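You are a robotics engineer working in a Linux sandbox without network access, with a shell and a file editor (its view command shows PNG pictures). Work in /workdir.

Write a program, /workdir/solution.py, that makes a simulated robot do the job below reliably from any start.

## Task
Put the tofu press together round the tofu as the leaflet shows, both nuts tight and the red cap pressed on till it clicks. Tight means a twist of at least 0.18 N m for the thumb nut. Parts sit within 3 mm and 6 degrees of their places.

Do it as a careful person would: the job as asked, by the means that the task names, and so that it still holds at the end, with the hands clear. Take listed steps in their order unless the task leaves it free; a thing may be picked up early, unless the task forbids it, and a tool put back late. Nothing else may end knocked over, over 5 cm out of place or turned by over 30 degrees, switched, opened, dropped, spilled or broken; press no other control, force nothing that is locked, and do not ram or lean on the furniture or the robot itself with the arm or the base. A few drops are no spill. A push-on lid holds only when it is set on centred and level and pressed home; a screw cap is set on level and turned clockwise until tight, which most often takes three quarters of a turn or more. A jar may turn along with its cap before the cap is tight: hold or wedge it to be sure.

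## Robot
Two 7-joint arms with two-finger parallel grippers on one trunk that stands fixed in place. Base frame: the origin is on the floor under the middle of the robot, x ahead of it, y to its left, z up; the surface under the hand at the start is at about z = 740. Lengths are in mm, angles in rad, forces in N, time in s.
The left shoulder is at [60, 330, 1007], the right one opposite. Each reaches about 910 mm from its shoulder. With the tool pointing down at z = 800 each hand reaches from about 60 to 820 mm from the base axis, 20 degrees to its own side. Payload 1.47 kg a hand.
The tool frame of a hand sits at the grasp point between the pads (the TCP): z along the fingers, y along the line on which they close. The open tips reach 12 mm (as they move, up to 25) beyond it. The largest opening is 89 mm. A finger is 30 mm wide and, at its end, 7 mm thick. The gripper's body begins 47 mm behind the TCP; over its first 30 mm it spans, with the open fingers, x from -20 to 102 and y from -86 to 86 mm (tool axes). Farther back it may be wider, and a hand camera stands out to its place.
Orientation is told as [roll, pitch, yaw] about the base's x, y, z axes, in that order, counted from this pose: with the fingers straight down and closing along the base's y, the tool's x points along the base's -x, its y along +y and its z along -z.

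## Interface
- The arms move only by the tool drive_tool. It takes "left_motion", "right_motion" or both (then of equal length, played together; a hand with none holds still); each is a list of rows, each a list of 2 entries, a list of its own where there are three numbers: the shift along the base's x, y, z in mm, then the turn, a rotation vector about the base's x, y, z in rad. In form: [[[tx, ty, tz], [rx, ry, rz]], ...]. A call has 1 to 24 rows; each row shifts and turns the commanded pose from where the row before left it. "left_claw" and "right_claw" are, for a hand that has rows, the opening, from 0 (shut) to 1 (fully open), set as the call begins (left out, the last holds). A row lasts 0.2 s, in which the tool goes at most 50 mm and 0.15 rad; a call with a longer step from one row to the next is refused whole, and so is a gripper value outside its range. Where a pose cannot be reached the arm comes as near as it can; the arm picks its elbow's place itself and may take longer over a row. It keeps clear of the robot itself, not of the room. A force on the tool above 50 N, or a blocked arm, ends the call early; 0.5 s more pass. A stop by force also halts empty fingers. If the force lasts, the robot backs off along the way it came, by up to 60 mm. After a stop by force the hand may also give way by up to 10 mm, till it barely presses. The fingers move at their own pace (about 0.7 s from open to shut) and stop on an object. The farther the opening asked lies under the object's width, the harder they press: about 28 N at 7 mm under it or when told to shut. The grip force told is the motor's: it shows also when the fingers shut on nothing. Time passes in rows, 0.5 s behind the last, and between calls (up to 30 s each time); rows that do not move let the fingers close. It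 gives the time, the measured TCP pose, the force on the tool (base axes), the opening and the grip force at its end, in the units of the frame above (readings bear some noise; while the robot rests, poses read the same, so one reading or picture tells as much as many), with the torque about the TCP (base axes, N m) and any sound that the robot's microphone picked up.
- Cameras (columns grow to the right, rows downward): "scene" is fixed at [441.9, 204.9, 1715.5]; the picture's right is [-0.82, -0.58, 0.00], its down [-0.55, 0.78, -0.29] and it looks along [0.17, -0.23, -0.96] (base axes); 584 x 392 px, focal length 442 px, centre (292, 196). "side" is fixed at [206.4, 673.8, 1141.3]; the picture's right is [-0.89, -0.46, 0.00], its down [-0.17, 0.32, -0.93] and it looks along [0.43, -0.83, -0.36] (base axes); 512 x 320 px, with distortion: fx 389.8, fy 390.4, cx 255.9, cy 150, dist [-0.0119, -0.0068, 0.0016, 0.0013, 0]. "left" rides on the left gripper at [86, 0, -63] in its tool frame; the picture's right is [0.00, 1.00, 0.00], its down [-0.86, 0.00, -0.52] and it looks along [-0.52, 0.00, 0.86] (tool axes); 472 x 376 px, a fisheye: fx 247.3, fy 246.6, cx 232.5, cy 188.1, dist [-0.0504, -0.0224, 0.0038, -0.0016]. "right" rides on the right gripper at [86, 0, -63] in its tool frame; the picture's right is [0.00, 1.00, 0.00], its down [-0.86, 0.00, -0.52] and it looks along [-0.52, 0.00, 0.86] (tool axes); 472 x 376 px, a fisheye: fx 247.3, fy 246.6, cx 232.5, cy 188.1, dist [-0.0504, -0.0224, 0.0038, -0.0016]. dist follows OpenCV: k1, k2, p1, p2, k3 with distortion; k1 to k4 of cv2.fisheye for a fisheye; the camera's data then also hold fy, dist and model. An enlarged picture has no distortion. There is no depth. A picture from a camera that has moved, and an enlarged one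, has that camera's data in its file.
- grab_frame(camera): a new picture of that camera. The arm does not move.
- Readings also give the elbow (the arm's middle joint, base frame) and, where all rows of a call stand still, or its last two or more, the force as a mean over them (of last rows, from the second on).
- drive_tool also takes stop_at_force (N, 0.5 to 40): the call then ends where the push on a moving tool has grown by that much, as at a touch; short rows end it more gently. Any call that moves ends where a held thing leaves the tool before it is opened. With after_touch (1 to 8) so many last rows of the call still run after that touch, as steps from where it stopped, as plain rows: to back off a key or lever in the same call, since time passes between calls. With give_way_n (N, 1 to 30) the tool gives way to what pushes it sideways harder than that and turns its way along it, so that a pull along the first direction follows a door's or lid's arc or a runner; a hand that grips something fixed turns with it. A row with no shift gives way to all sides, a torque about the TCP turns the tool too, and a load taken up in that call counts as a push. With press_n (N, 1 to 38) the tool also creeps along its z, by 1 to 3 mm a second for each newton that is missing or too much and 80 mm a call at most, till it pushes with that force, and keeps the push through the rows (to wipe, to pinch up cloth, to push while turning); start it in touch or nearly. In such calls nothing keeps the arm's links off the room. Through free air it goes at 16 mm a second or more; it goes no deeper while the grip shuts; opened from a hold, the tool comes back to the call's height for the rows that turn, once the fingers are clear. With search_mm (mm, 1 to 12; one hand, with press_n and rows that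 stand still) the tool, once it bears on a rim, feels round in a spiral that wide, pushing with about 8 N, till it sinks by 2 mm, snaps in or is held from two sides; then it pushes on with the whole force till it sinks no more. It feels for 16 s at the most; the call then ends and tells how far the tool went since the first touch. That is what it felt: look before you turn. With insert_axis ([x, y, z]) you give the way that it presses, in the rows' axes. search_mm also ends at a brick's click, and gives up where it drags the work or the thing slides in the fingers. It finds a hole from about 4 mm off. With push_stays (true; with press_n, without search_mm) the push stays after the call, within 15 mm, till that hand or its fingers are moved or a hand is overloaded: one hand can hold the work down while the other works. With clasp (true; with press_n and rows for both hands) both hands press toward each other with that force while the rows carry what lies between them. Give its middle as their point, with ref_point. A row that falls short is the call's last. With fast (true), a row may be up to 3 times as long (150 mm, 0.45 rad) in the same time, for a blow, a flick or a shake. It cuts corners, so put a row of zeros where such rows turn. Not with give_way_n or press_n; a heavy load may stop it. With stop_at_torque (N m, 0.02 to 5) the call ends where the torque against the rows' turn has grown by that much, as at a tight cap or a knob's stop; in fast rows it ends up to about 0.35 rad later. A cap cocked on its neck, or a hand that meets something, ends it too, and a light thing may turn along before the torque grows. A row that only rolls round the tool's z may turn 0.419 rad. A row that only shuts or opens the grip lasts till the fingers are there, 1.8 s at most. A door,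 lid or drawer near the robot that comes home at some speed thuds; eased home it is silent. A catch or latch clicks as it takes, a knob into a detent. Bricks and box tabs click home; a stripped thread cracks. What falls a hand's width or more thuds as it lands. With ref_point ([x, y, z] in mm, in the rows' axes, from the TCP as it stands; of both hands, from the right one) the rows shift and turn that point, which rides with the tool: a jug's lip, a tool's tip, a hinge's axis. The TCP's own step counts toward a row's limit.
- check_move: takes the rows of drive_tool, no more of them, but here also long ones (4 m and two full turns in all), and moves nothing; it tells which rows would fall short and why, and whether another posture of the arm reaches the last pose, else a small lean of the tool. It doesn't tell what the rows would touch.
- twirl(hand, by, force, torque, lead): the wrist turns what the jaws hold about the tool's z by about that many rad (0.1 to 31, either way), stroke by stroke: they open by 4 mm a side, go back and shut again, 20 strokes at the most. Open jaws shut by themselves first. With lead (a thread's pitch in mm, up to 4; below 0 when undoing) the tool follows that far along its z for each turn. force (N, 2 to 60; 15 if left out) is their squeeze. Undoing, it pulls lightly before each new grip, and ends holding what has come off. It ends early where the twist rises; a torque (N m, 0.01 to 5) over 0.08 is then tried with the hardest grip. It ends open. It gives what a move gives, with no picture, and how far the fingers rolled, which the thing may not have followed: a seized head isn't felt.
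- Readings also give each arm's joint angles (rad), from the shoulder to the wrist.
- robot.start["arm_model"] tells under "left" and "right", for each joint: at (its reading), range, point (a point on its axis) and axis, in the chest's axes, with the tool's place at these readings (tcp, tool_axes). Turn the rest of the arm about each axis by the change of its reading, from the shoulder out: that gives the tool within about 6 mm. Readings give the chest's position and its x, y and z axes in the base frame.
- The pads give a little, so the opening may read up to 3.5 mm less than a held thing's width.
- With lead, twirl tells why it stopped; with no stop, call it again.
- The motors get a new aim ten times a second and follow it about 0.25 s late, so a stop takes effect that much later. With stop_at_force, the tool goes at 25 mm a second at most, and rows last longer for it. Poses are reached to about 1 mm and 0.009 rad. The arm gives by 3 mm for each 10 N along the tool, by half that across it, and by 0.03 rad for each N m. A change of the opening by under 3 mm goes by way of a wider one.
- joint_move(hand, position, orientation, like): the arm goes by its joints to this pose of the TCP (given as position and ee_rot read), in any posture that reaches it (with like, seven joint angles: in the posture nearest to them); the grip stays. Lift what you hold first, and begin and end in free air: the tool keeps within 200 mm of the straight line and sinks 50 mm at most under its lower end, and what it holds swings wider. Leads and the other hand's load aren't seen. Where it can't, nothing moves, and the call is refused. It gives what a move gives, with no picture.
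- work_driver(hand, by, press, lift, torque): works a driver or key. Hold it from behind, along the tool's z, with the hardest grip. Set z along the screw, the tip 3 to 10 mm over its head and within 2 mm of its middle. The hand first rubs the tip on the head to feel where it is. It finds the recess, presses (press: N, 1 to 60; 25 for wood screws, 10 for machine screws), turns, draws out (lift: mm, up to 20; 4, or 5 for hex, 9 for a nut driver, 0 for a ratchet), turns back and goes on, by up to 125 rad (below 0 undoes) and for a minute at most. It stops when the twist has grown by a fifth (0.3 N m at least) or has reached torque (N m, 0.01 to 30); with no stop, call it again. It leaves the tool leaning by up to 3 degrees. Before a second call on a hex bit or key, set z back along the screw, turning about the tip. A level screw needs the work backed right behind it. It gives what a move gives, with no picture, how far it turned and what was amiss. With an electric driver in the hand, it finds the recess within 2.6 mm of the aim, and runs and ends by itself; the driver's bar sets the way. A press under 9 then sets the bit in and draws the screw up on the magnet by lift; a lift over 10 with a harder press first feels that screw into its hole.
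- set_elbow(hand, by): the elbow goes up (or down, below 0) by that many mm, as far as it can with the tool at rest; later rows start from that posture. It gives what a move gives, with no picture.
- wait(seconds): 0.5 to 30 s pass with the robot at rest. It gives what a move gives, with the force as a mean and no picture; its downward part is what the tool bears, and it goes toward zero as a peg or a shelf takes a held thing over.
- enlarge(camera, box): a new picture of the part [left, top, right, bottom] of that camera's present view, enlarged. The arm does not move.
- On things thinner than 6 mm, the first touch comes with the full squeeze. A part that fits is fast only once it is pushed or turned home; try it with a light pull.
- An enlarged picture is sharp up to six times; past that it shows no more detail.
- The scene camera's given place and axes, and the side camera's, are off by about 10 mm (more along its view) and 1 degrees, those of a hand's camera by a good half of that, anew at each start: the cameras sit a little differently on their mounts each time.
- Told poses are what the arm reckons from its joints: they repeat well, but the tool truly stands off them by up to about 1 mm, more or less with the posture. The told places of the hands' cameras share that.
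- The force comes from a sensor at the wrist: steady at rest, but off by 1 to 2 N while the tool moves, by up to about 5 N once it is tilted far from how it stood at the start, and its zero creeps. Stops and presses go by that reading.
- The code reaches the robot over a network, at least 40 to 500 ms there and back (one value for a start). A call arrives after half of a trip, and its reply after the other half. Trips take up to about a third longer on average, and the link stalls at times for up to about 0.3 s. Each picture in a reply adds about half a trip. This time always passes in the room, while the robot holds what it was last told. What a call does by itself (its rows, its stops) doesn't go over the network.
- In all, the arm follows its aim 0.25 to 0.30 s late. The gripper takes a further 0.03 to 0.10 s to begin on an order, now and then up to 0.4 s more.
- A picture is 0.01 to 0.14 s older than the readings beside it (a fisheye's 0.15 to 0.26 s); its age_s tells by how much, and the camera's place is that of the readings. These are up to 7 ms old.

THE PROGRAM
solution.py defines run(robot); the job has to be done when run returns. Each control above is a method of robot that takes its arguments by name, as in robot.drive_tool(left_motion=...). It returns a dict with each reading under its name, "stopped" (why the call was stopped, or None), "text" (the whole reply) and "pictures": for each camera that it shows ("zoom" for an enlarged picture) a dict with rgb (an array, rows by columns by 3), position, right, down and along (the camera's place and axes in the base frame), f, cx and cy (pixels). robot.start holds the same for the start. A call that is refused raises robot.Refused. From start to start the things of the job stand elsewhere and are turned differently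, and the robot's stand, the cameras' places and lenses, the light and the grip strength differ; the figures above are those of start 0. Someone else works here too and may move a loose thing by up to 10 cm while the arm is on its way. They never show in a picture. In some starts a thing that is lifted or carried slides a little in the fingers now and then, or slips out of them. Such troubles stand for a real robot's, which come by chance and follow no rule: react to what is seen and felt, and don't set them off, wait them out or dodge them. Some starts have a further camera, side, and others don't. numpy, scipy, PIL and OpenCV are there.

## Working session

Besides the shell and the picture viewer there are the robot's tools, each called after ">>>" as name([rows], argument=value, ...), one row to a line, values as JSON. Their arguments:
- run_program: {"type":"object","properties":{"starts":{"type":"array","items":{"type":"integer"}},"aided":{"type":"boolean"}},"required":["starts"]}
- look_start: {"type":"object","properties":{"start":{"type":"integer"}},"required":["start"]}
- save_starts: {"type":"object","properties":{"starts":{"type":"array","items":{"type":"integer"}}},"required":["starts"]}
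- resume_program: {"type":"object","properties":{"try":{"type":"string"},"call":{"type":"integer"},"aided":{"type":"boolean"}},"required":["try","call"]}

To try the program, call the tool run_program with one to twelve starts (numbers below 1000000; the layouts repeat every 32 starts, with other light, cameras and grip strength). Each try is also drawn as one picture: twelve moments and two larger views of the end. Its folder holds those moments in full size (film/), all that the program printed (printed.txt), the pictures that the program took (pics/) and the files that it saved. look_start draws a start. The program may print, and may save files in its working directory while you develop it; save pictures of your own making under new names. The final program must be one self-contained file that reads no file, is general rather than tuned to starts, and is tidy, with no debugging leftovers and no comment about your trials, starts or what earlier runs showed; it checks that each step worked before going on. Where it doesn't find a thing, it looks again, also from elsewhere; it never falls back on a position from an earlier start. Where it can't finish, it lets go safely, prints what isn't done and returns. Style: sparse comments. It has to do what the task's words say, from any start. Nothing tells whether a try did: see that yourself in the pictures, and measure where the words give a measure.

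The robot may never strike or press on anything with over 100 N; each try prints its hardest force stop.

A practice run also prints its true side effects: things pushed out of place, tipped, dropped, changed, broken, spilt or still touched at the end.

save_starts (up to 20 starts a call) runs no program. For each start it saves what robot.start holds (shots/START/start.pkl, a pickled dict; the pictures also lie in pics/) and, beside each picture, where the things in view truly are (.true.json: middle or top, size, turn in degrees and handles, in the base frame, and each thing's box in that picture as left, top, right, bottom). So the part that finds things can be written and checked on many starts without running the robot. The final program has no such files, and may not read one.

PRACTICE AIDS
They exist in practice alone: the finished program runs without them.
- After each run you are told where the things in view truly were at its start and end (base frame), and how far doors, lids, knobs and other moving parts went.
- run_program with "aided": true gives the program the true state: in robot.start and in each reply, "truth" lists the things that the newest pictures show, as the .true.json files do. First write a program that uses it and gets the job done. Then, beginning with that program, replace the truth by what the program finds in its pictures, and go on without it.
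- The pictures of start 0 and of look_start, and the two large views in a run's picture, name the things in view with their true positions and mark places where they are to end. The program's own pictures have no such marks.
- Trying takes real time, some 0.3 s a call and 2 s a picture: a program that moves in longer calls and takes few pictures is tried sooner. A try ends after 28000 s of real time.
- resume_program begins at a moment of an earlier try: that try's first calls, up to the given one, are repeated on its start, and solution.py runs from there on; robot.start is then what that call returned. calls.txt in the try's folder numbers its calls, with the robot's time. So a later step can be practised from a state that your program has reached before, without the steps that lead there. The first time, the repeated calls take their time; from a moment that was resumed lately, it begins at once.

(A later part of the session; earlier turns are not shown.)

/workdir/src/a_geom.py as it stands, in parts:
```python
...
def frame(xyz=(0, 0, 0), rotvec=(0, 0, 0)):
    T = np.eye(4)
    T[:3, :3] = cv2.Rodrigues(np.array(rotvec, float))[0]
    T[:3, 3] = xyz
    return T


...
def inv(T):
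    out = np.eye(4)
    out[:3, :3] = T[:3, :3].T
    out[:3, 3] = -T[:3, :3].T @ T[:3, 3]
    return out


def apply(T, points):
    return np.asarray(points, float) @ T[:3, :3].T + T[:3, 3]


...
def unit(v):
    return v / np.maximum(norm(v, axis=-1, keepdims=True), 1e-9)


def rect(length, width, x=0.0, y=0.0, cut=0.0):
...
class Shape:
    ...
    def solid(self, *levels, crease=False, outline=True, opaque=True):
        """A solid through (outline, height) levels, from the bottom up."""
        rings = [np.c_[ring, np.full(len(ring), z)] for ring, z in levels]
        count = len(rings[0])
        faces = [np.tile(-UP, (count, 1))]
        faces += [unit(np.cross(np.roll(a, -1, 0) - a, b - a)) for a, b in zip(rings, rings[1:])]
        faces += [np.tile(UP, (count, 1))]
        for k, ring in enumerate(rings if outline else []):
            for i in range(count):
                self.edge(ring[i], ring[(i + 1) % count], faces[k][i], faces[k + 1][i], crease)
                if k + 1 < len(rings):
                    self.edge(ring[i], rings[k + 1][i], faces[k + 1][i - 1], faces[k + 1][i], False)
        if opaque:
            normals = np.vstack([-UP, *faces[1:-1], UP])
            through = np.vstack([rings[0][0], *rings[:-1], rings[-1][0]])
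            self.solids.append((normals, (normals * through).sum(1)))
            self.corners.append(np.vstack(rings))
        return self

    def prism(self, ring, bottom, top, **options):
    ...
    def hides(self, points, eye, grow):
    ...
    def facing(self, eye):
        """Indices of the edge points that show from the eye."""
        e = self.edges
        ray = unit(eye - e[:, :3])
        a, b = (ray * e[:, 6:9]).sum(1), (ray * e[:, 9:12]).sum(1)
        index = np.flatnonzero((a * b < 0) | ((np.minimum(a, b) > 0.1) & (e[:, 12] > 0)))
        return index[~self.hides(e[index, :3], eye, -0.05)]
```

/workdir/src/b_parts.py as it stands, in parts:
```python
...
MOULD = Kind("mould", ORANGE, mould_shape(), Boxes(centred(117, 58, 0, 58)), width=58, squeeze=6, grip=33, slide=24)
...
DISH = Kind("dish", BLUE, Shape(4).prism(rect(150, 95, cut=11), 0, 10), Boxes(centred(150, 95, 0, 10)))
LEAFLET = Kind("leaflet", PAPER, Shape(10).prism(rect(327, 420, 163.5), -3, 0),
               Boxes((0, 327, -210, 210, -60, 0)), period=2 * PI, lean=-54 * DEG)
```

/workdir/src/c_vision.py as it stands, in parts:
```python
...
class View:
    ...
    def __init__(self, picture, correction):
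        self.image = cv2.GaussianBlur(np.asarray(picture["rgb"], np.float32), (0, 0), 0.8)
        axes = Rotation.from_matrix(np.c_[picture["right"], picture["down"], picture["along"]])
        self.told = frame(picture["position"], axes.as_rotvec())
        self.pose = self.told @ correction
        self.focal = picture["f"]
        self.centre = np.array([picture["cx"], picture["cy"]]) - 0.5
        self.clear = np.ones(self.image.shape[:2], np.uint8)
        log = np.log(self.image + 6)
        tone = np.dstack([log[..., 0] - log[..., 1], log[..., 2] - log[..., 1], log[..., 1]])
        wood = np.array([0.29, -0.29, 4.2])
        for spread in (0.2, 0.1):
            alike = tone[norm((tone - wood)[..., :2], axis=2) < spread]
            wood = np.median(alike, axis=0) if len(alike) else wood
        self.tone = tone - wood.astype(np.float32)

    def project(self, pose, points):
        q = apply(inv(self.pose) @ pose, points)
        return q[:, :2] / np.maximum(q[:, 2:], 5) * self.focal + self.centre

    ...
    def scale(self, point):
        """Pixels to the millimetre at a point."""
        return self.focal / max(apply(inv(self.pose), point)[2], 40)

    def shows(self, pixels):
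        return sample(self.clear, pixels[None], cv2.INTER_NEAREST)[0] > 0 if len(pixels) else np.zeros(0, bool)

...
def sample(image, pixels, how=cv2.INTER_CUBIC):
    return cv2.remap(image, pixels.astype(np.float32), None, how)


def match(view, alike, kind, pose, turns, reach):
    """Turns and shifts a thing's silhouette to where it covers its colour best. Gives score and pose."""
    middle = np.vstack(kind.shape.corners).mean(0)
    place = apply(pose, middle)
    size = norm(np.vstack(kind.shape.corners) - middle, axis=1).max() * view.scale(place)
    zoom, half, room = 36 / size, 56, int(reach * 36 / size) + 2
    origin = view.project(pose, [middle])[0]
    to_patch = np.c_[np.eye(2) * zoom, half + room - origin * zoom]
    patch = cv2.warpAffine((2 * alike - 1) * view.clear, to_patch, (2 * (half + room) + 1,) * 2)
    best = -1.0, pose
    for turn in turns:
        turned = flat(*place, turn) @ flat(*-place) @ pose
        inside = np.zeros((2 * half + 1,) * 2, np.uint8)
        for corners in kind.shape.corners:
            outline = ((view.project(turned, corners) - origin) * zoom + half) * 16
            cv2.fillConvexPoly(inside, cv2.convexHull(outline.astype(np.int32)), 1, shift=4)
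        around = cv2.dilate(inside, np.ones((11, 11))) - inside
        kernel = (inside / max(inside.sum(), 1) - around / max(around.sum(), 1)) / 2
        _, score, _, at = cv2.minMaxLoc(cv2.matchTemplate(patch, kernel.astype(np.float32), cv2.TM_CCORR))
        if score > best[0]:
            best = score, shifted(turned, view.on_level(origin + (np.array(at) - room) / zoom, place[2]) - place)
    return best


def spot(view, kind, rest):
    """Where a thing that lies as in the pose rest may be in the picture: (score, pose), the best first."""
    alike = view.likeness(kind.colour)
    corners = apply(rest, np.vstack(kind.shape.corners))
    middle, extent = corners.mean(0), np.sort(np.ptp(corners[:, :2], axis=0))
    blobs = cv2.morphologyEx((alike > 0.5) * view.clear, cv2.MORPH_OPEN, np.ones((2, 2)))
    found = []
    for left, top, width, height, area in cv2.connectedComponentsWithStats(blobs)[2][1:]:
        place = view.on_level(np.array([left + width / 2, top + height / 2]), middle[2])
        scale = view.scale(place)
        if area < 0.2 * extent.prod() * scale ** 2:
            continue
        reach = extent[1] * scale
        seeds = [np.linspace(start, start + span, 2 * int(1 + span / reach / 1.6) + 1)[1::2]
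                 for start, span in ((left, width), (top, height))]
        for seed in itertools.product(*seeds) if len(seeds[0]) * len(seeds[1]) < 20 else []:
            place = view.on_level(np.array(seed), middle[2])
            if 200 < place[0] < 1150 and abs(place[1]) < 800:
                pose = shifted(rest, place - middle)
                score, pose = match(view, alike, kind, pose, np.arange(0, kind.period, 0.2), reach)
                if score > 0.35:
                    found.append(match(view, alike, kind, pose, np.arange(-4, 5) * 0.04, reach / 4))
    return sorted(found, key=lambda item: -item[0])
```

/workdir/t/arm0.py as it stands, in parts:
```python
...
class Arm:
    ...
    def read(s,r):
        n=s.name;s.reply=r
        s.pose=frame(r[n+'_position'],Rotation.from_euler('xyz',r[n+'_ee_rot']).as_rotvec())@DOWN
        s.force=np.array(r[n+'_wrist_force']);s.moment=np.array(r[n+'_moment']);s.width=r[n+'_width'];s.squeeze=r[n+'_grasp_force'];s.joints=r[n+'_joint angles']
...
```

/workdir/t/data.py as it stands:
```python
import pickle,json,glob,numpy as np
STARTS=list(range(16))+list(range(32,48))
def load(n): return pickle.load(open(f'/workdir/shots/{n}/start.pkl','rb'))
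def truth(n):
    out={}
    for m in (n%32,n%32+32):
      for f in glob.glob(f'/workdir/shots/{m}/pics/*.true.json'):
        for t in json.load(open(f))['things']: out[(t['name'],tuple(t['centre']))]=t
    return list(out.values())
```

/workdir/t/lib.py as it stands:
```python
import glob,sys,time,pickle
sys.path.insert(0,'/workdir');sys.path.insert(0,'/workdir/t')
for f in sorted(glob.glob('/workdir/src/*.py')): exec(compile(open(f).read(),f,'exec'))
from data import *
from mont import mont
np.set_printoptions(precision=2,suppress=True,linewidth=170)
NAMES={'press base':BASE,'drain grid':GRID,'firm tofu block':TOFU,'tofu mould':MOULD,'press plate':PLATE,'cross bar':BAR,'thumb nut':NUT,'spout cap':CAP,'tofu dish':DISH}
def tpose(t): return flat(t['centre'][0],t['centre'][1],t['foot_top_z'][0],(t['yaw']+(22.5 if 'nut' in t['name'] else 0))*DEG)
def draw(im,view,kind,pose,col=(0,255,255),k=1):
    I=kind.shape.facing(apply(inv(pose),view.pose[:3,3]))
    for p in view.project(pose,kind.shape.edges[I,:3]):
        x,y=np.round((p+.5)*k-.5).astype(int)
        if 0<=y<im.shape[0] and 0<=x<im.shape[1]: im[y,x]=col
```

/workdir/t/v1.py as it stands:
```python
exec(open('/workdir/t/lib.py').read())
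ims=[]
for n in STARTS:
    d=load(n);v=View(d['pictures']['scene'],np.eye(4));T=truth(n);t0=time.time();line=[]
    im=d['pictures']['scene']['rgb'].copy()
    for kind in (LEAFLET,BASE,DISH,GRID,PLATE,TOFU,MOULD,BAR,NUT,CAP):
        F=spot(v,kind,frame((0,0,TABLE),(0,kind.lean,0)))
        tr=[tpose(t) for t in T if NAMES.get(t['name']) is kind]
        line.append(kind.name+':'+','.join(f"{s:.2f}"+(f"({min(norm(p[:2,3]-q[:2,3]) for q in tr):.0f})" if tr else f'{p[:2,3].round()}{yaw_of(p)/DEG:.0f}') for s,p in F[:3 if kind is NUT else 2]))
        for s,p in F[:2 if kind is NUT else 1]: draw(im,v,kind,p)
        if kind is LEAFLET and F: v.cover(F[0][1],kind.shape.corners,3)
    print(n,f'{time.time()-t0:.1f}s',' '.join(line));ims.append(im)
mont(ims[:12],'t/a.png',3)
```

View /workdir/t/a.png

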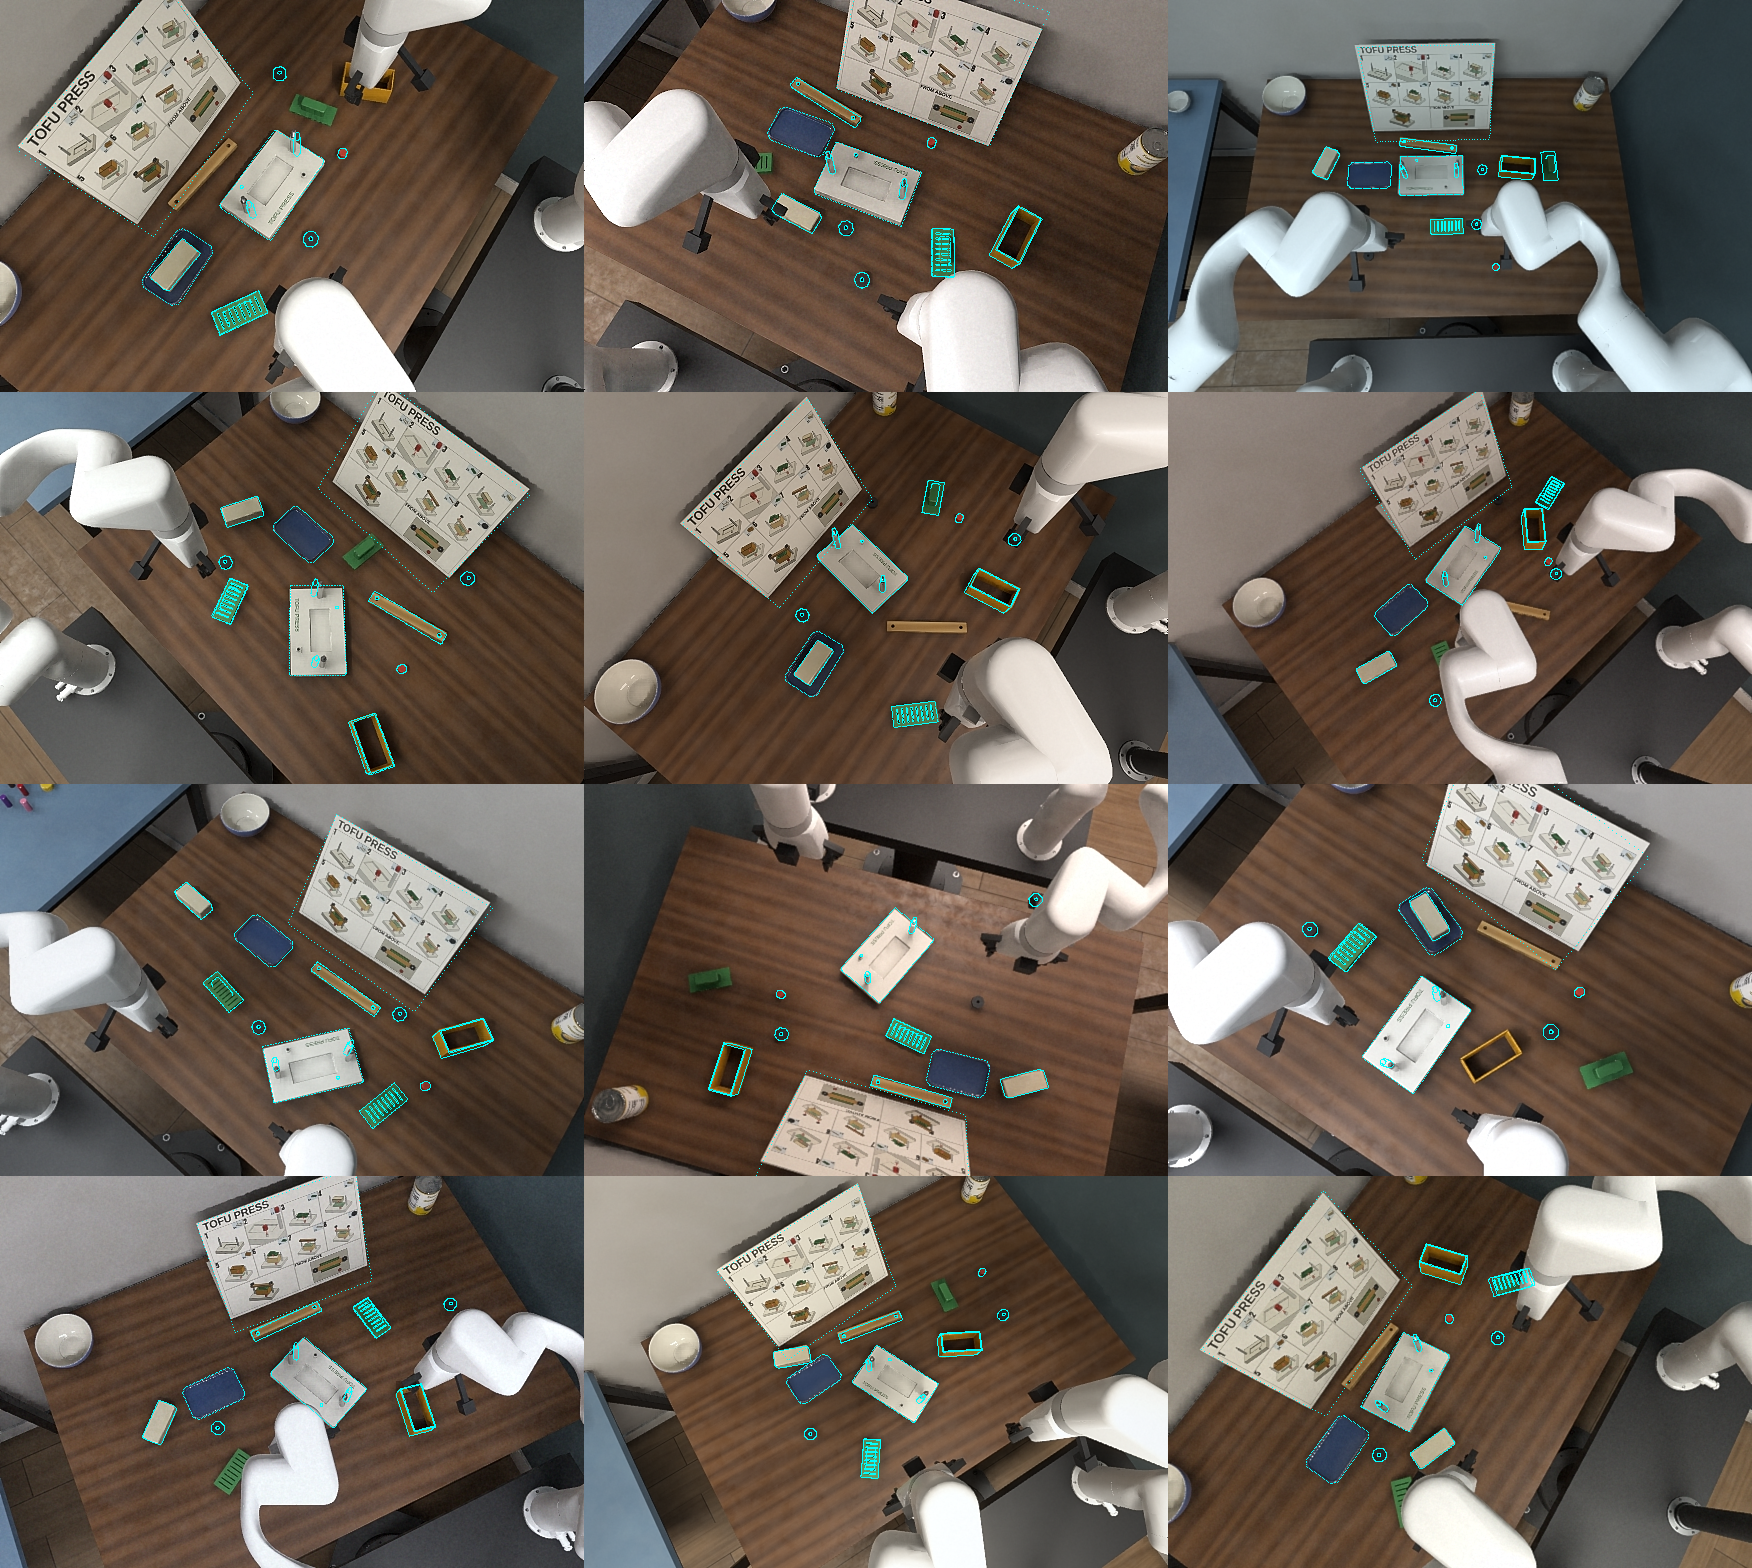

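```bash
cd /workdir; python3 - <<'E'
s=open('/workdir/src/a_geom.py').read()
s=s.replace("""            self.solids.append((normals, (normals * through).sum(1)))
            self.corners.append(np.vstack(rings))
""","""            self.solids.append((normals, (normals * through).sum(1)))
        if outline:
            self.corners.append(np.vstack(rings))
""")
open('/workdir/src/a_geom.py','w').write(s)
s=open('/workdir/src/b_parts.py').read()
s=s.replace("rect(327, 420, 163.5)","rect(297, 420, 148.5)").replace("(0, 327, -210","(0, 297, -210").replace("-54 * DEG","-62 * DEG")
open('/workdir/src/b_parts.py','w').write(s)
s=open('/workdir/src/c_vision.py').read()
s=s.replace("""    best = -1.0, pose
""","""    if kind in (MOULD, DISH):
        patch = cv2.morphologyEx(patch, cv2.MORPH_CLOSE, np.ones((27, 27)))
    best = -1.0, pose
""").replace("np.arange(0, kind.period, 0.2), reach)","np.arange(0, kind.period, step), reach)").replace("if score > 0.35:","if score > 0.25:").replace("""    found = []
    for left""","""    step = min(0.2, 0.8 * extent[0] / extent[1])
    found = []
    for left""").replace("area < 0.2 *","area < 0.1 *")
s+='''

def edge_offsets(view, shape, pose, reach, blockers=()):
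    """For the edge points in sight: place, way across the edge, how far that way the picture has it, and if at all."""
    eye = apply(inv(pose), view.pose[:3, 3])
    edges = shape.edges[shape.facing(eye)]
    edges = edges[view.shows(view.project(pose, edges[:, :3]))]
    for other, at in blockers:
        into = inv(at) @ pose
        edges = edges[~other.hides(apply(into, edges[:, :3]), apply(into, eye), 0.8)]
    points, along = edges[:, :3], edges[:, 3:6]
    across = unit(np.cross(points - eye, along))
    if not len(points):
        return points, across, np.zeros(0), np.zeros(0, bool)
    pixels = view.project(pose, points)
    sideways = view.project(pose, points + across) - pixels
    onward = unit(view.project(pose, points + along) - pixels)[:, None]
    normal = onward[..., ::-1] * (-0.8, 0.8)
    steps = np.linspace(-1, 1, 41)
    spans = np.maximum(reach, 2.5 / norm(sideways, axis=1))
    line = pixels[:, None] + sideways[:, None] * np.outer(spans, steps)[..., None]
    contrast = norm(sum(sample(view.image, line + k * onward + normal) - sample(view.image, line + k * onward - normal)
                        for k in (-1.5, 0, 1.5)), axis=2) / 3
    before, here, after = contrast[:, :-2], contrast[:, 1:-1], contrast[:, 2:]
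    peaks = (here >= before) & (here > after) & (here > view.grain)
    best = np.arange(len(points)), (peaks * np.sqrt(here) * np.exp(-steps[1:-1] ** 2)).argmax(1)
    bend = np.minimum(before[best] - 2 * here[best] + after[best], -1e-6)
    offsets = spans * (steps[1:-1][best[1]] + 0.025 * np.clip((before[best] - after[best]) / bend, -1, 1))
    return points, across, offsets, peaks[best]


def slopes(pose, points, across):
    """How the offsets change with a shift and a turn in the frame that the pose is given in."""
    across = across @ pose[:3, :3].T
    return np.c_[across, np.cross(apply(pose, points), across)]


def solve(rows, offsets, doubt, so_far, noise):
    """A least-squares step that passes over outliers and minds how much each unknown is in doubt."""
    prior = 2 / np.square(doubt)
    step = np.zeros(len(prior))
    for _ in range(6):
        weighted = rows / (1 + ((offsets - rows @ step) / noise) ** 2)[:, None] ** 2
        step = np.linalg.solve(weighted.T @ rows + np.diag(prior), weighted.T @ offsets - prior * so_far)
    return step


LYING = 20, 20, 0.01, 1e-4, 1e-4, 0.5


def fit(view, shape, pose, reach=4.0, doubt=LYING, pivot=None, blockers=()):
    """Lays a shape's edges on those in the picture. Gives the share of them that agree, and the pose."""
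    pivot = frame(pose[:3, 3]) if pivot is None else pivot
    moved = np.zeros(6)
    for span in np.geomspace(reach, 1, 8):
        points, across, offsets, seen = edge_offsets(view, shape, pose, span, blockers)
        if seen.sum() < 15:
            return 0.0, pose
        step = solve(slopes(inv(pivot) @ pose, points, across)[seen], offsets[seen], doubt, moved, 0.4 * span)
        pose = pivot @ frame(step[:3], step[3:]) @ inv(pivot) @ pose
        moved += step
    return np.mean(seen & (np.abs(offsets) < 0.3 + 0.5 / view.scale(pose[:3, 3]))), pose


def best_fit(view, shape, poses, *args, **options):
    return max((fit(view, shape, pose, *args, **options) for pose in poses), key=lambda item: item[0])


def fit_camera(views, shape, pose, correction):
    """Finds how a hand's camera truly sits, from its views of one thing that lies still."""
    doubt, moved = np.r_[LYING, 8, 8, 8, 0.02, 0.02, 0.02], np.zeros(12)
    for span in np.geomspace(5, 1, 8):
        rows, misses = [], []
        for view in views:
            view.pose = view.told @ correction
            points, across, offsets, seen = edge_offsets(view, shape, pose, span)
            rows.append(np.c_[slopes(np.eye(4), points, across), -slopes(inv(view.pose) @ pose, points, across)][seen])
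            misses.append(offsets[seen])
        step = solve(np.vstack(rows), np.concatenate(misses), doubt, moved, 0.4 * span)
        pose, correction = pose @ frame(step[:3], step[3:6]), correction @ frame(step[6:9], step[9:])
        moved += step
    return pose, correction
'''
s=s.replace("""        self.clear = np.ones(self.image.shape[:2], np.uint8)
""","""        self.clear = np.pad(np.ones(np.array(self.image.shape[:2]) - 4, np.uint8), 2)
        self.grain = 2 + 1.5 * np.median(norm(self.image[:, 2:] - self.image[:, :-2], axis=2))
""")
open('/workdir/src/c_vision.py','w').write(s)
E
python3 t/v1.py | cut -c1-330; python3 - <<'E'
import pickle
for r in ('004','005','006','008','009'):
    L=pickle.load(open(f'/workdir/runs/{r}_start0/log.pkl','rb'))
    print(r,[(i,l['cam'],l['tag'],round(l['pic']['f'])) for i,l in enumerate(L)])
E
```

```text
0 1.1s leaflet:0.65[870.  12.]5,0.64[866.   6.]7 base:0.93(16),0.74(31) dish:0.78(15) grid:0.93(13),0.85(507) plate:0.92(499),0.91(16) tofu:0.85(17) mould:0.44(16),0.44(16) bar:0.62(15),0.61(16) nut:0.67(14),0.65(17),0.61(176) cap:0.72(15)
1 1.7s leaflet:0.63[846.  79.]2,0.62[847.  79.]2 base:0.91(11),0.91(10) dish:0.86(10) grid:0.86(511),0.33(25) plate:0.87(10),0.35(498) tofu:0.68(9) mould:0.88(11) bar:0.58(14) nut:0.72(9),0.64(9),0.47(201) cap:0.76(12)
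2 1.6s leaflet:0.61[887. 118.]-2,0.60[891. 117.]0 base:0.95(31),0.94(28) dish:0.90(34) grid:0.85(25),0.84(413) plate:0.87(18),0.83(433) tofu:0.88(42) mould:0.80(19) bar:0.60(33) nut:0.57(22),0.51(189),0.43(32) cap:0.66(21)
3 1.5s leaflet:0.63[848.  20.]0,0.63[853.  20.]0 base:0.92(34),0.43(898) dish:0.83(49),0.29(550) grid:0.88(40),0.80(377) plate:0.91(379),0.84(47) tofu:0.84(50) mould:0.67(37) bar:0.55(41),0.55(40) nut:0.69(43),0.58(46),0.51(61) cap:0.76(37)
4 1.6s leaflet:0.59[848. -43.]-0,0.58[846. -40.]0 base:0.90(28),0.89(28) dish:0.85(22) grid:0.88(23),0.87(615) plate:0.90(33),0.89(607) tofu:0.72(23) mould:0.88(29) bar:0.32(23) nut:0.70(23),0.68(29),0.45(448) cap:0.61(32)
5 1.9s leaflet:0.72[ 825. -154.]-2,0.72[ 826. -152.]-2 base:0.86(12),0.86(13) dish:0.87(10) grid:0.81(662),0.33(29) plate:0.86(14),0.34(638) tofu:0.89(7) mould:0.79(12) bar: nut:0.63(7),0.60(328),0.60(328) cap:0.59(13)
6 1.3s leaflet:0.65[ 872. -101.]2,0.64[875. -89.]0 base:0.93(20),0.92(24) dish:0.82(30) grid:0.89(521),0.89(26) plate:0.91(477),0.90(20) tofu:0.83(35) mould:0.87(19) bar:0.56(24) nut:0.70(22),0.66(26),0.54(211) cap:0.67(20)
7 1.2s leaflet:0.58[835.  72.]2,0.44[955.  84.]179 base:0.96(29),0.96(29) dish:0.78(25) grid:0.92(26),0.82(563) plate:0.91(530),0.86(27) tofu:0.86(26) mould:0.83(23) bar:0.66(31) nut:0.62(26),0.47(345),0.46(177) cap:0.70(27)
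8 1.3s leaflet:0.66[848.  15.]2,0.66[849.  13.]0 base:0.96(17),0.95(17) dish:0.69(14) grid:0.90(20),0.89(643) plate:0.92(630),0.91(10) tofu:0.84(14) mould:0.71(15) bar:0.62(16),0.62(15) nut:0.77(12),0.67(22),0.55(194) cap:0.72(12)
9 1.6s leaflet:0.67[872. -26.]0,0.51[423. 109.]44 base:0.82(3),0.82(5) dish:0.89(4) grid:0.88(564),0.81(3) plate:0.91(5),0.82(564) tofu:0.92(5) mould:0.83(5),0.83(5) bar:0.65(6) nut:0.73(3),0.67(7),0.57(299) cap:
10 1.8s leaflet:0.63[917.  41.]5,0.62[917.  45.]5 base:0.95(7),0.95(8) dish:0.87(6) grid:0.88(9),0.83(567) plate:0.88(559),0.87(5) tofu:0.85(6) mould:0.86(10) bar:0.53(0) nut:0.67(7),0.59(7),0.55(421) cap:0.67(8)
11 1.5s leaflet:0.71[806.  63.]2,0.71[805.  58.]2 base:0.94(11),0.94(16) dish:0.86(14) grid:0.47(632),0.40(12) plate:0.51(9),0.41(651) tofu:0.77(15) mould:0.81(10) bar:0.58(13) nut:0.72(11),0.71(15),0.55(200) cap:0.63(12)
12 2.2s leaflet:0.66[826. -64.]0,0.66[826. -64.]0 base:0.94(33),0.94(32) dish:0.85(36),0.34(640) grid:0.84(482),0.53(38) plate:0.88(34),0.54(496) tofu:0.84(34) mould:0.79(32) bar:0.55(34),0.55(35) nut:0.69(31),0.64(32),0.59(147) cap:0.66(34)
13 1.7s leaflet:0.71[ 879. -133.]2,0.70[ 874. -134.]2 base:0.87(30),0.87(31) dish:0.88(33) grid:0.67(221),0.48(31) plate:0.69(29),0.48(283) tofu:0.85(31) mould:0.84(25),0.83(25) bar:0.51(30) nut:0.61(33),0.53(244),0.50(144) cap:0.69(28)
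14 1.1s leaflet:0.71[911.  37.]-2,0.68[905.  24.]2 base:0.94(38),0.62(300) dish:0.80(44) grid:0.91(40),0.90(322) plate:0.90(308),0.90(35) tofu:0.83(42) mould: bar:0.71(47) nut:0.62(41),0.60(41),0.57(44) cap:0.66(42)
15 1.6s leaflet:0.69[902. -91.]5,0.60[ 888. -118.]14 base:0.95(11),0.94(13) dish:0.85(12) grid:0.89(14),0.85(331) plate:0.91(313),0.88(10) tofu:0.51(14),0.50(14) mould:0.84(7) bar:0.48(13) nut:0.68(10),0.57(310),0.56(310) cap:0.73(8)
32 1.3s leaflet:0.71[849.  16.]2,0.70[845.  16.]2 base:0.94(10),0.93(9) dish:0.76(11) grid:0.90(11),0.88(497) plate:0.91(512),0.91(11) tofu:0.74(9) mould:0.82(9) bar:0.54(13) nut:0.72(10),0.55(337),0.55(196) cap:0.69(10)
33 1.3s leaflet:0.55[837.  81.]-0,0.55[842.  79.]0 base:0.96(14),0.95(14) dish:0.89(11) grid:0.93(12),0.89(515) plate:0.91(17),0.91(515) tofu:0.87(14) mould:0.83(15) bar:0.62(11) nut:0.79(13),0.71(15),0.59(125) cap:0.66(12)
34 1.6s leaflet:0.61[883.  90.]2,0.61[886.  95.]2 base:0.95(20),0.94(18) dish:0.88(16) grid:0.91(20),0.85(445) plate:0.89(29),0.87(403) tofu:0.87(15) mould: bar:0.61(22) nut:0.74(15),0.67(24),0.46(141) cap:0.72(22)
35 1.2s leaflet:0.67[842.  52.]0,0.67[845.  52.]0 base:0.79(31),0.79(30) dish:0.87(34),0.26(655) grid:0.90(33),0.87(353) plate:0.91(408),0.90(34) tofu:0.85(36) mould: bar:0.50(27) nut:0.73(29),0.56(134),0.56(134) cap:0.70(27)
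36 1.2s leaflet:0.68[892.   2.]-2,0.68[889.   3.]-2 base:0.90(32),0.53(413) dish:0.77(36) grid:0.88(31),0.88(598) plate:0.91(26),0.87(627) tofu:0.83(38) mould: bar:0.41(26),0.41(27) nut:0.72(30),0.69(36),0.52(350) cap:0.64(25)
37 1.7s leaflet:0.73[ 837. -152.]-2,0.72[ 831. -160.]-0 base:0.91(1),0.90(2) dish:0.84(2) grid:0.86(665),0.86(3) plate:0.89(672),0.89(7) tofu:0.81(6),0.31(410) mould:0.84(3) bar: nut:0.59(4),0.58(7),0.58(7) cap:0.56(2)
38 1.5s leaflet:0.62[875. -56.]0,0.61[874. -54.]0 base:0.95(20),0.43(803) dish:0.89(18) grid:0.64(484),0.38(17) plate:0.67(20),0.38(520) tofu:0.74(23) mould:0.84(20) bar:0.55(17) nut:0.70(17),0.66(18),0.50(93) cap:0.64(19)
39 1.5s leaflet:0.81[874.  86.]0,0.80[875.  84.]0 base:0.92(15),0.92(15) dish:0.79(17),0.25(612) grid:0.90(16),0.88(555) plate:0.90(538),0.90(21) tofu:0.81(13) mould:0.80(22),0.80(22) bar:0.46(11) nut:0.60(20),0.58(17),0.46(56) cap:0.66(18)
40 1.5s leaflet:0.65[899. -20.]2,0.64[897. -19.]2 base:0.83(39),0.82(39) dish:0.67(46) grid:0.92(681),0.88(42) plate:0.91(53),0.91(606) tofu:0.78(44) mould: bar:0.57(46),0.57(46) nut:0.74(49),0.59(41),0.56(137) cap:0.60(52)
41 1.6s leaflet:0.63[861. -14.]0,0.48[895. -15.]179 base:0.94(10),0.94(7) dish:0.87(12) grid:0.90(12),0.88(554) plate:0.91(571),0.90(6) tofu:0.85(13) mould: bar:0.57(8),0.56(10) nut:0.74(4),0.63(126),0.63(126) cap:0.69(5)
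42 1.4s leaflet:0.58[906.  53.]2,0.51[901.  59.]-7 base:0.64(9),0.64(10) dish:0.81(9) grid:0.83(18),0.83(561) plate:0.88(553),0.86(8) tofu:0.78(7),0.35(699) mould:0.63(15) bar:0.56(3) nut:0.69(15),0.61(180),0.61(180) cap:0.69(13)
43 1.6s leaflet:0.59[833.  60.]2,0.59[841.  58.]2 base:0.97(19),0.95(18) dish:0.89(24) grid:0.91(18),0.60(644) plate:0.90(656),0.62(16) tofu:0.84(19) mould:0.73(15) bar:0.59(18) nut:0.73(13),0.66(20),0.56(216) cap:0.59(16)
44 0.9s leaflet:0.57[844. -65.]2,0.56[849. -62.]2 base:0.84(2),0.84(3) dish:0.88(4) grid:0.88(493),0.86(5) plate:0.92(7),0.90(494) tofu:0.83(4) mould:0.74(8),0.74(7) bar:0.64(5) nut:0.70(6),0.54(456),0.54(455) cap:0.75(6)
45 1.5s leaflet:0.60[ 852. -169.]0,0.59[ 859. -167.]0 base:0.95(22),0.94(24) dish:0.88(18) grid:0.92(18),0.90(256) plate:0.91(258),0.90(23) tofu:0.89(20) mould:0.86(31) bar:0.51(26) nut:0.75(27),0.70(15),0.55(268) cap:0.69(28)
46 1.3s leaflet:0.58[867.  61.]-2,0.57[874.  52.]0 base:0.93(9),0.45(389) dish:0.90(3) grid:0.89(322),0.61(10) plate:0.90(14),0.61(324) tofu:0.79(2) mould:0.47(10),0.47(10) bar:0.58(5) nut:0.75(6),0.55(183),0.51(15) cap:0.59(12)
47 1.7s leaflet:0.60[910. -66.]2,0.59[905. -67.]2 base:0.55(532),0.55(539) dish:0.87(17) grid:0.89(17),0.66(313) plate:0.92(337),0.70(14) tofu:0.58(15) mould:0.87(15) bar:0.54(17) nut:0.55(18),0.51(257),0.51(257) cap:0.71(16)
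004 [(0, 'side', 'grip', 518), (1, 'side', 'grip', 518), (2, 'side', 'grip', 518), (3, 'side', 'grip', 518), (4, 'left', 'fing', 247), (5, 'left', 'fing', 247), (6, 'left', 'base', 301), (7, 'left', 'base', 301), (8, 'left', 'base', 301), (9, 'left', 'base', 301), (10, 'left', 'base', 301), (11, 'left', 'base', 301), (12, 'left', 'base', 301), (13, 'left', 'base', 301), (14, 'scene', 'leaf', 754), (15, 'scene', '', 442)]
005 [(0, 'left', 'drain grid', 673), (1, 'left', 'drain grid', 677), (2, 'left', 'drain grid', 685), (3, 'left', 'drain grid', 708), (4, 'left', 'drain grid', 571), (5, 'left', 'firm tofu block', 741), (6, 'left', 'firm tofu block', 642), (7, 'left', 'firm tofu block', 642), (8, 'left', 'firm tofu block', 729), (9, 'left', 'firm tofu block', 584), (10, 'left', 'thumb nut', 1427), (11, 'left', 'thumb nut', 1324), (12, 'left', 'thumb nut', 1335), (13, 'left', 'thumb nut', 1322), (14, 'scene', 'park', 442), (15, 'side', 'park', 390), (16, 'right', 'tofu mould', 551), (17, 'right', 'tofu mould', 553), (18, 'right', 'tofu mould', 641), (19, 'right', 'tofu mould', 571), (20, 'right', 'tofu mould', 543), (21, 'right', 'press plate', 642), (22, 'right', 'press plate', 628), (23, 'right', 'press plate', 694), (24, 'right', 'press plate', 630), (25, 'right', 'press plate', 611), (26, 'right', 'spout cap', 1761), (27, 'right', 'spout cap', 1761), (28, 'right', 'spout cap', 1761), (29, 'right', 'spout cap', 1761), (30, 'right', 'cross bar', 580), (31, 'right', 'cross bar', 583), (32, 'right', 'cross bar', 610), (33, 'right', 'cross bar', 444), (34, 'right', 'cross bar', 582), (35, 'right', 'base', 301), (36, 'right', 'base', 301), (37, 'right', 'base', 301), (38, 'right', 'base', 301), (39, 'right', 'base', 301), (40, 'right', 'base', 301), (41, 'right', 'base', 301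), (42, 'right', 'base', 301)]
006 [(0, 'right', 'cap', 287), (1, 'right', 'cap', 287), (2, 'right', 'cap', 287), (3, 'right', 'cap', 287), (4, 'left', 'grid', 287), (5, 'left', 'grid', 287), (6, 'left', 'grid', 287), (7, 'left', 'tofu b', 287), (8, 'left', 'tofu b', 287), (9, 'left', 'tofu b', 287), (10, 'right', 'mould', 287), (11, 'right', 'mould', 170), (12, 'right', 'mould', 287), (13, 'right', 'plate', 287), (14, 'right', 'plate', 287), (15, 'right', 'plate', 287)]
008 [(0, 'left', 'bar', 110), (1, 'left', 'bar', 110), (2, 'left', 'bar', 262), (3, 'left', 'bar', 262), (4, 'left', 'bar', 262)]
009 [(0, 'left', 'bar', 262), (1, 'left', 'bar', 262), (2, 'left', 'bar', 287), (3, 'left', 'nut', 657), (4, 'left', 'nut', 657), (5, 'left', 'nut', 657), (6, 'left', 'nut', 657), (7, 'left', 'nut', 657), (8, 'left', 'nut', 657), (9, 'left', 'nut', 657), (10, 'left', 'nut', 657), (11, 'left', 'nut', 657), (12, 'left', 'nut', 657)]
```

```bash
cd /workdir; cut -c1-200 runs/011_start0/printed.txt | tail -50; sed -n '/^def run/,$p' solution.py; python3 -c "
import sys;sys.path.insert(0,'t')
from data import *
d=load(3);print(d['right_joint angles'],d['right_elbow'])"
```

```text
-0.95 [0.33 0.1  0.28 0.1 ] [-2.8 -0.3 -0.1] 31.6 27.4
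-1.08 [0.33 0.39 0.23 0.26] [4.3 0.9 0. ] 31.6 28.4
-1.19 [0.27 0.25 0.22 0.21] [0.4 3.  0.3] 32.4 28.3
-1.31 [0.17 0.27 0.19 0.24] [3.2 3.6 0.4] 33.1 27.7
-1.44 [0.05 0.17 0.01 0.03] [-1.7 -0.3  1.3] 33.9 27.9
-1.56 [-0.05  0.04 -0.1  -0.06] [-2.1  1.3  0.3] 33.9 27.7
   T press base [645.0, -28.0, 807.0] -90.0 0 [740.0, 875.0]
   T thumb nut [653.0, 60.0, 876.0] -85.0 0 [867.0, 885.0]
   T thumb nut [799.0, -270.0, 749.0] -136.0 0 [740.0, 758.0]
-1.69 [-0.05 -0.13 -0.14 -0.05] [-0.3  0.1  0.3] 33.1 28.3
-1.81 [-0.16 -0.25 -0.24 -0.27] [-2.3  0.3  0.4] 32.0 27.9
-1.91 [0.35 0.36 0.22 0.18] [1.6 1.5 2.1] 31.6 27.6
-2.04 [0.14 0.18 0.09 0.23] [1.  0.1 0.4] 32.8 27.9
   T press base [645.0, -28.0, 807.0] -91.0 0 [740.0, 875.0]
   T thumb nut [654.0, 60.0, 876.0] -87.0 0 [867.0, 885.0]
   T thumb nut [799.0, -270.0, 749.0] -136.0 0 [740.0, 758.0]
-2.16 [0.29 0.14 0.14 0.02] [3.5 1.3 0.3] 33.5 27.7
-2.28 [ 0.04 -0.06 -0.08  0.05] [-0.3  0.7  0.4] 33.9 28.3
-2.4 [-0.11 -0.18  0.02 -0.16] [ 0.1 -1.1  5.1] 33.5 27.6
-2.53 [-0.18 -0.13 -0.25 -0.03] [-1.   0.7  0.2] 32.8 28.2
   T press base [645.0, -28.0, 807.0] -91.0 0 [740.0, 875.0]
   T thumb nut [654.0, 60.0, 876.0] -86.0 0 [867.0, 885.0]
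   T thumb nut [799.0, -270.0, 749.0] -136.0 0 [740.0, 758.0]
498 grip [652.9  58.1 898.6] F [-0.1 -0.5  0.3] M [ 0.07 -0.02  0.  ] w 44.9 0.1
499 up err [-0.3  0.8 -0.2] [652.6  58.9 928.4] F [ 0.2 -0.5  0.1] M [0.07 0.03 0.  ] w 44.9 0.0
                                                                                                                                                                                                        
def run(robot):
    L,R=Arm(robot,'left'),Arm(robot,'right');rad=math.radians
    for i in range(14):
        ms=[]
        for k in range(4):
            L.read(robot.wait(seconds=.5));ms.append(L.moment[2])
        print(round(yaw_of(L.pose),2),np.array(ms),L.force,L.width,L.squeeze)
        r=L.drive([[[0,0,0],[0,0,-.12]]]+[STILL]*2)
        if 'heard' in r:print(r['heard']);break
        if i in (5,9):L.shot('nut',(160,170,310,320))
    L.shot('nut',(160,170,310,320));L.grip(45)
    L.aim=L.pose.copy();L.go(raised(L.aim,30),rest=2,tag='up')
    print(' '*2000)
[-0.925, -0.272, 0.264, 1.955, 0.07, 1.45, 2.463] [53.0, -297.9, 1302.9]
```

```bash
cd /workdir; cut -c1-170 runs/010_start0/printed.txt | tail -32; grep -n -i -A12 cap runs/007_start0/printed.txt | cut -c1-170 | head -40
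```

```text
381 step [652.8  58.6 898.3] F [ 0.5 -0.5  0.4] M [0.05 0.07 0.08] w 31.2 27.5
-0.4805926535897938
383 step [652.8  58.6 898.3] F [ 0.3 -0.3  0.2] M [0.   0.03 0.08] w 31.2 27.5
-0.5165926535897937
385 step [652.8  58.6 898.3] F [ 0.4 -0.5  0.7] M [-0.01  0.05  0.11] w 31.2 27.2
-0.5565926535897935
387 step [652.8  58.6 898.3] F [ 0.8 -1.1  0.4] M [ 0.19 -0.05  0.11] w 31.2 27.7
-0.6005926535897934
389 step [652.8  58.6 898.2] F [-0.3 -0.8 -0.2] M [ 0.35 -0.28  0.1 ] w 31.2 27.0
-0.6365926535897933
390 step [652.8  58.7 898.1] F [-1.7 -1.6  0.8] M [ 0.34 -0.11  0.  ] w 31.2 27.3
-0.6785926535897933
392 step [652.7  58.7 898. ] F [ 1.2 -0.6  0. ] M [-0.17  0.31  0.14] w 31.6 27.2
-0.7165926535897934
394 step [652.7  58.6 897.9] F [ 0.8  1.  -0.1] M [-0.19 -0.09  0.24] w 31.6 27.8
-0.7575926535897928
396 step [652.7  58.7 897.8] F [-1.4 -1.5  0.2] M [0.17 0.06 0.09] w 31.6 27.8
-0.795592653589793
398 step [652.7  58.7 897.8] F [-2.5 -1.8  0.3] M [ 0.31 -0.13  0.13] w 31.6 27.9
-0.8345926535897932
400 step [652.8  58.8 897.8] F [-2.2 -1.   0.2] M [ 0.24 -0.26  0.22] w 31.6 27.2
-0.8725926535897931
401 step [652.7  59.  897.8] F [-2.  -0.7  0.3] M [ 0.14 -0.1   0.18] w 31.6 27.1
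-0.9115926535897934
403 step [652.9  59.1 897.8] F [-1.4 -1.2  0.5] M [ 0.1  -0.08  0.24] w 31.6 27.3
-0.9515926535897934
   T press base [645.0, -29.0, 807.0] -90.0 0 [740.0, 875.0]
   T thumb nut [653.0, 59.0, 876.0] -75.0 0 [867.0, 885.0]
   T thumb nut [799.0, -270.0, 749.0] -136.0 0 [740.0, 758.0]
405 grip [652.9  59.  898.2] F [ 0.1 -0.4  0.3] M [ 0.05  0.02 -0.01] w 44.9 0.0
407 up err [-0.6 -0.4  0.1] [652.3  58.6 928.3] F [ 0.2 -0.4  0.2] M [0.06 0.02 0.  ] w 44.9 0.0
                                                                                                                                                                          
19:   T spout cap [597.0, -80.0, 780.0] -110.0 0 [770.0, 790.0]
20-53 pull [598.1 -80.7 795.1] F [-7.9 -9.  27.5] M [-0.12  0.26 -0.03] w 19.5 24.4
21-54 back [598.2 -80.7 795.1] F [-8.9 -9.8 29.2] M [-0.14  0.27 -0.03] w 19.5 24.1
22-57 grip [597.8 -80.6 795.1] F [-0.4  0.   0.2] M [ 0.   -0.07 -0.02] w 39.8 0.0
23-58  err [ -2.57   0.27 -15.7 ] [594.2 -80.  884.3] F [-0.1  0.1  0.5] M [ 0.   -0.02 -0.01] w 39.8 0.1
24-   T press base [645.0, -30.0, 807.0] -90.0 0 [740.0, 875.0]
25:   T spout cap [597.0, -80.0, 780.0] -109.0 0 [770.0, 790.0]
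```

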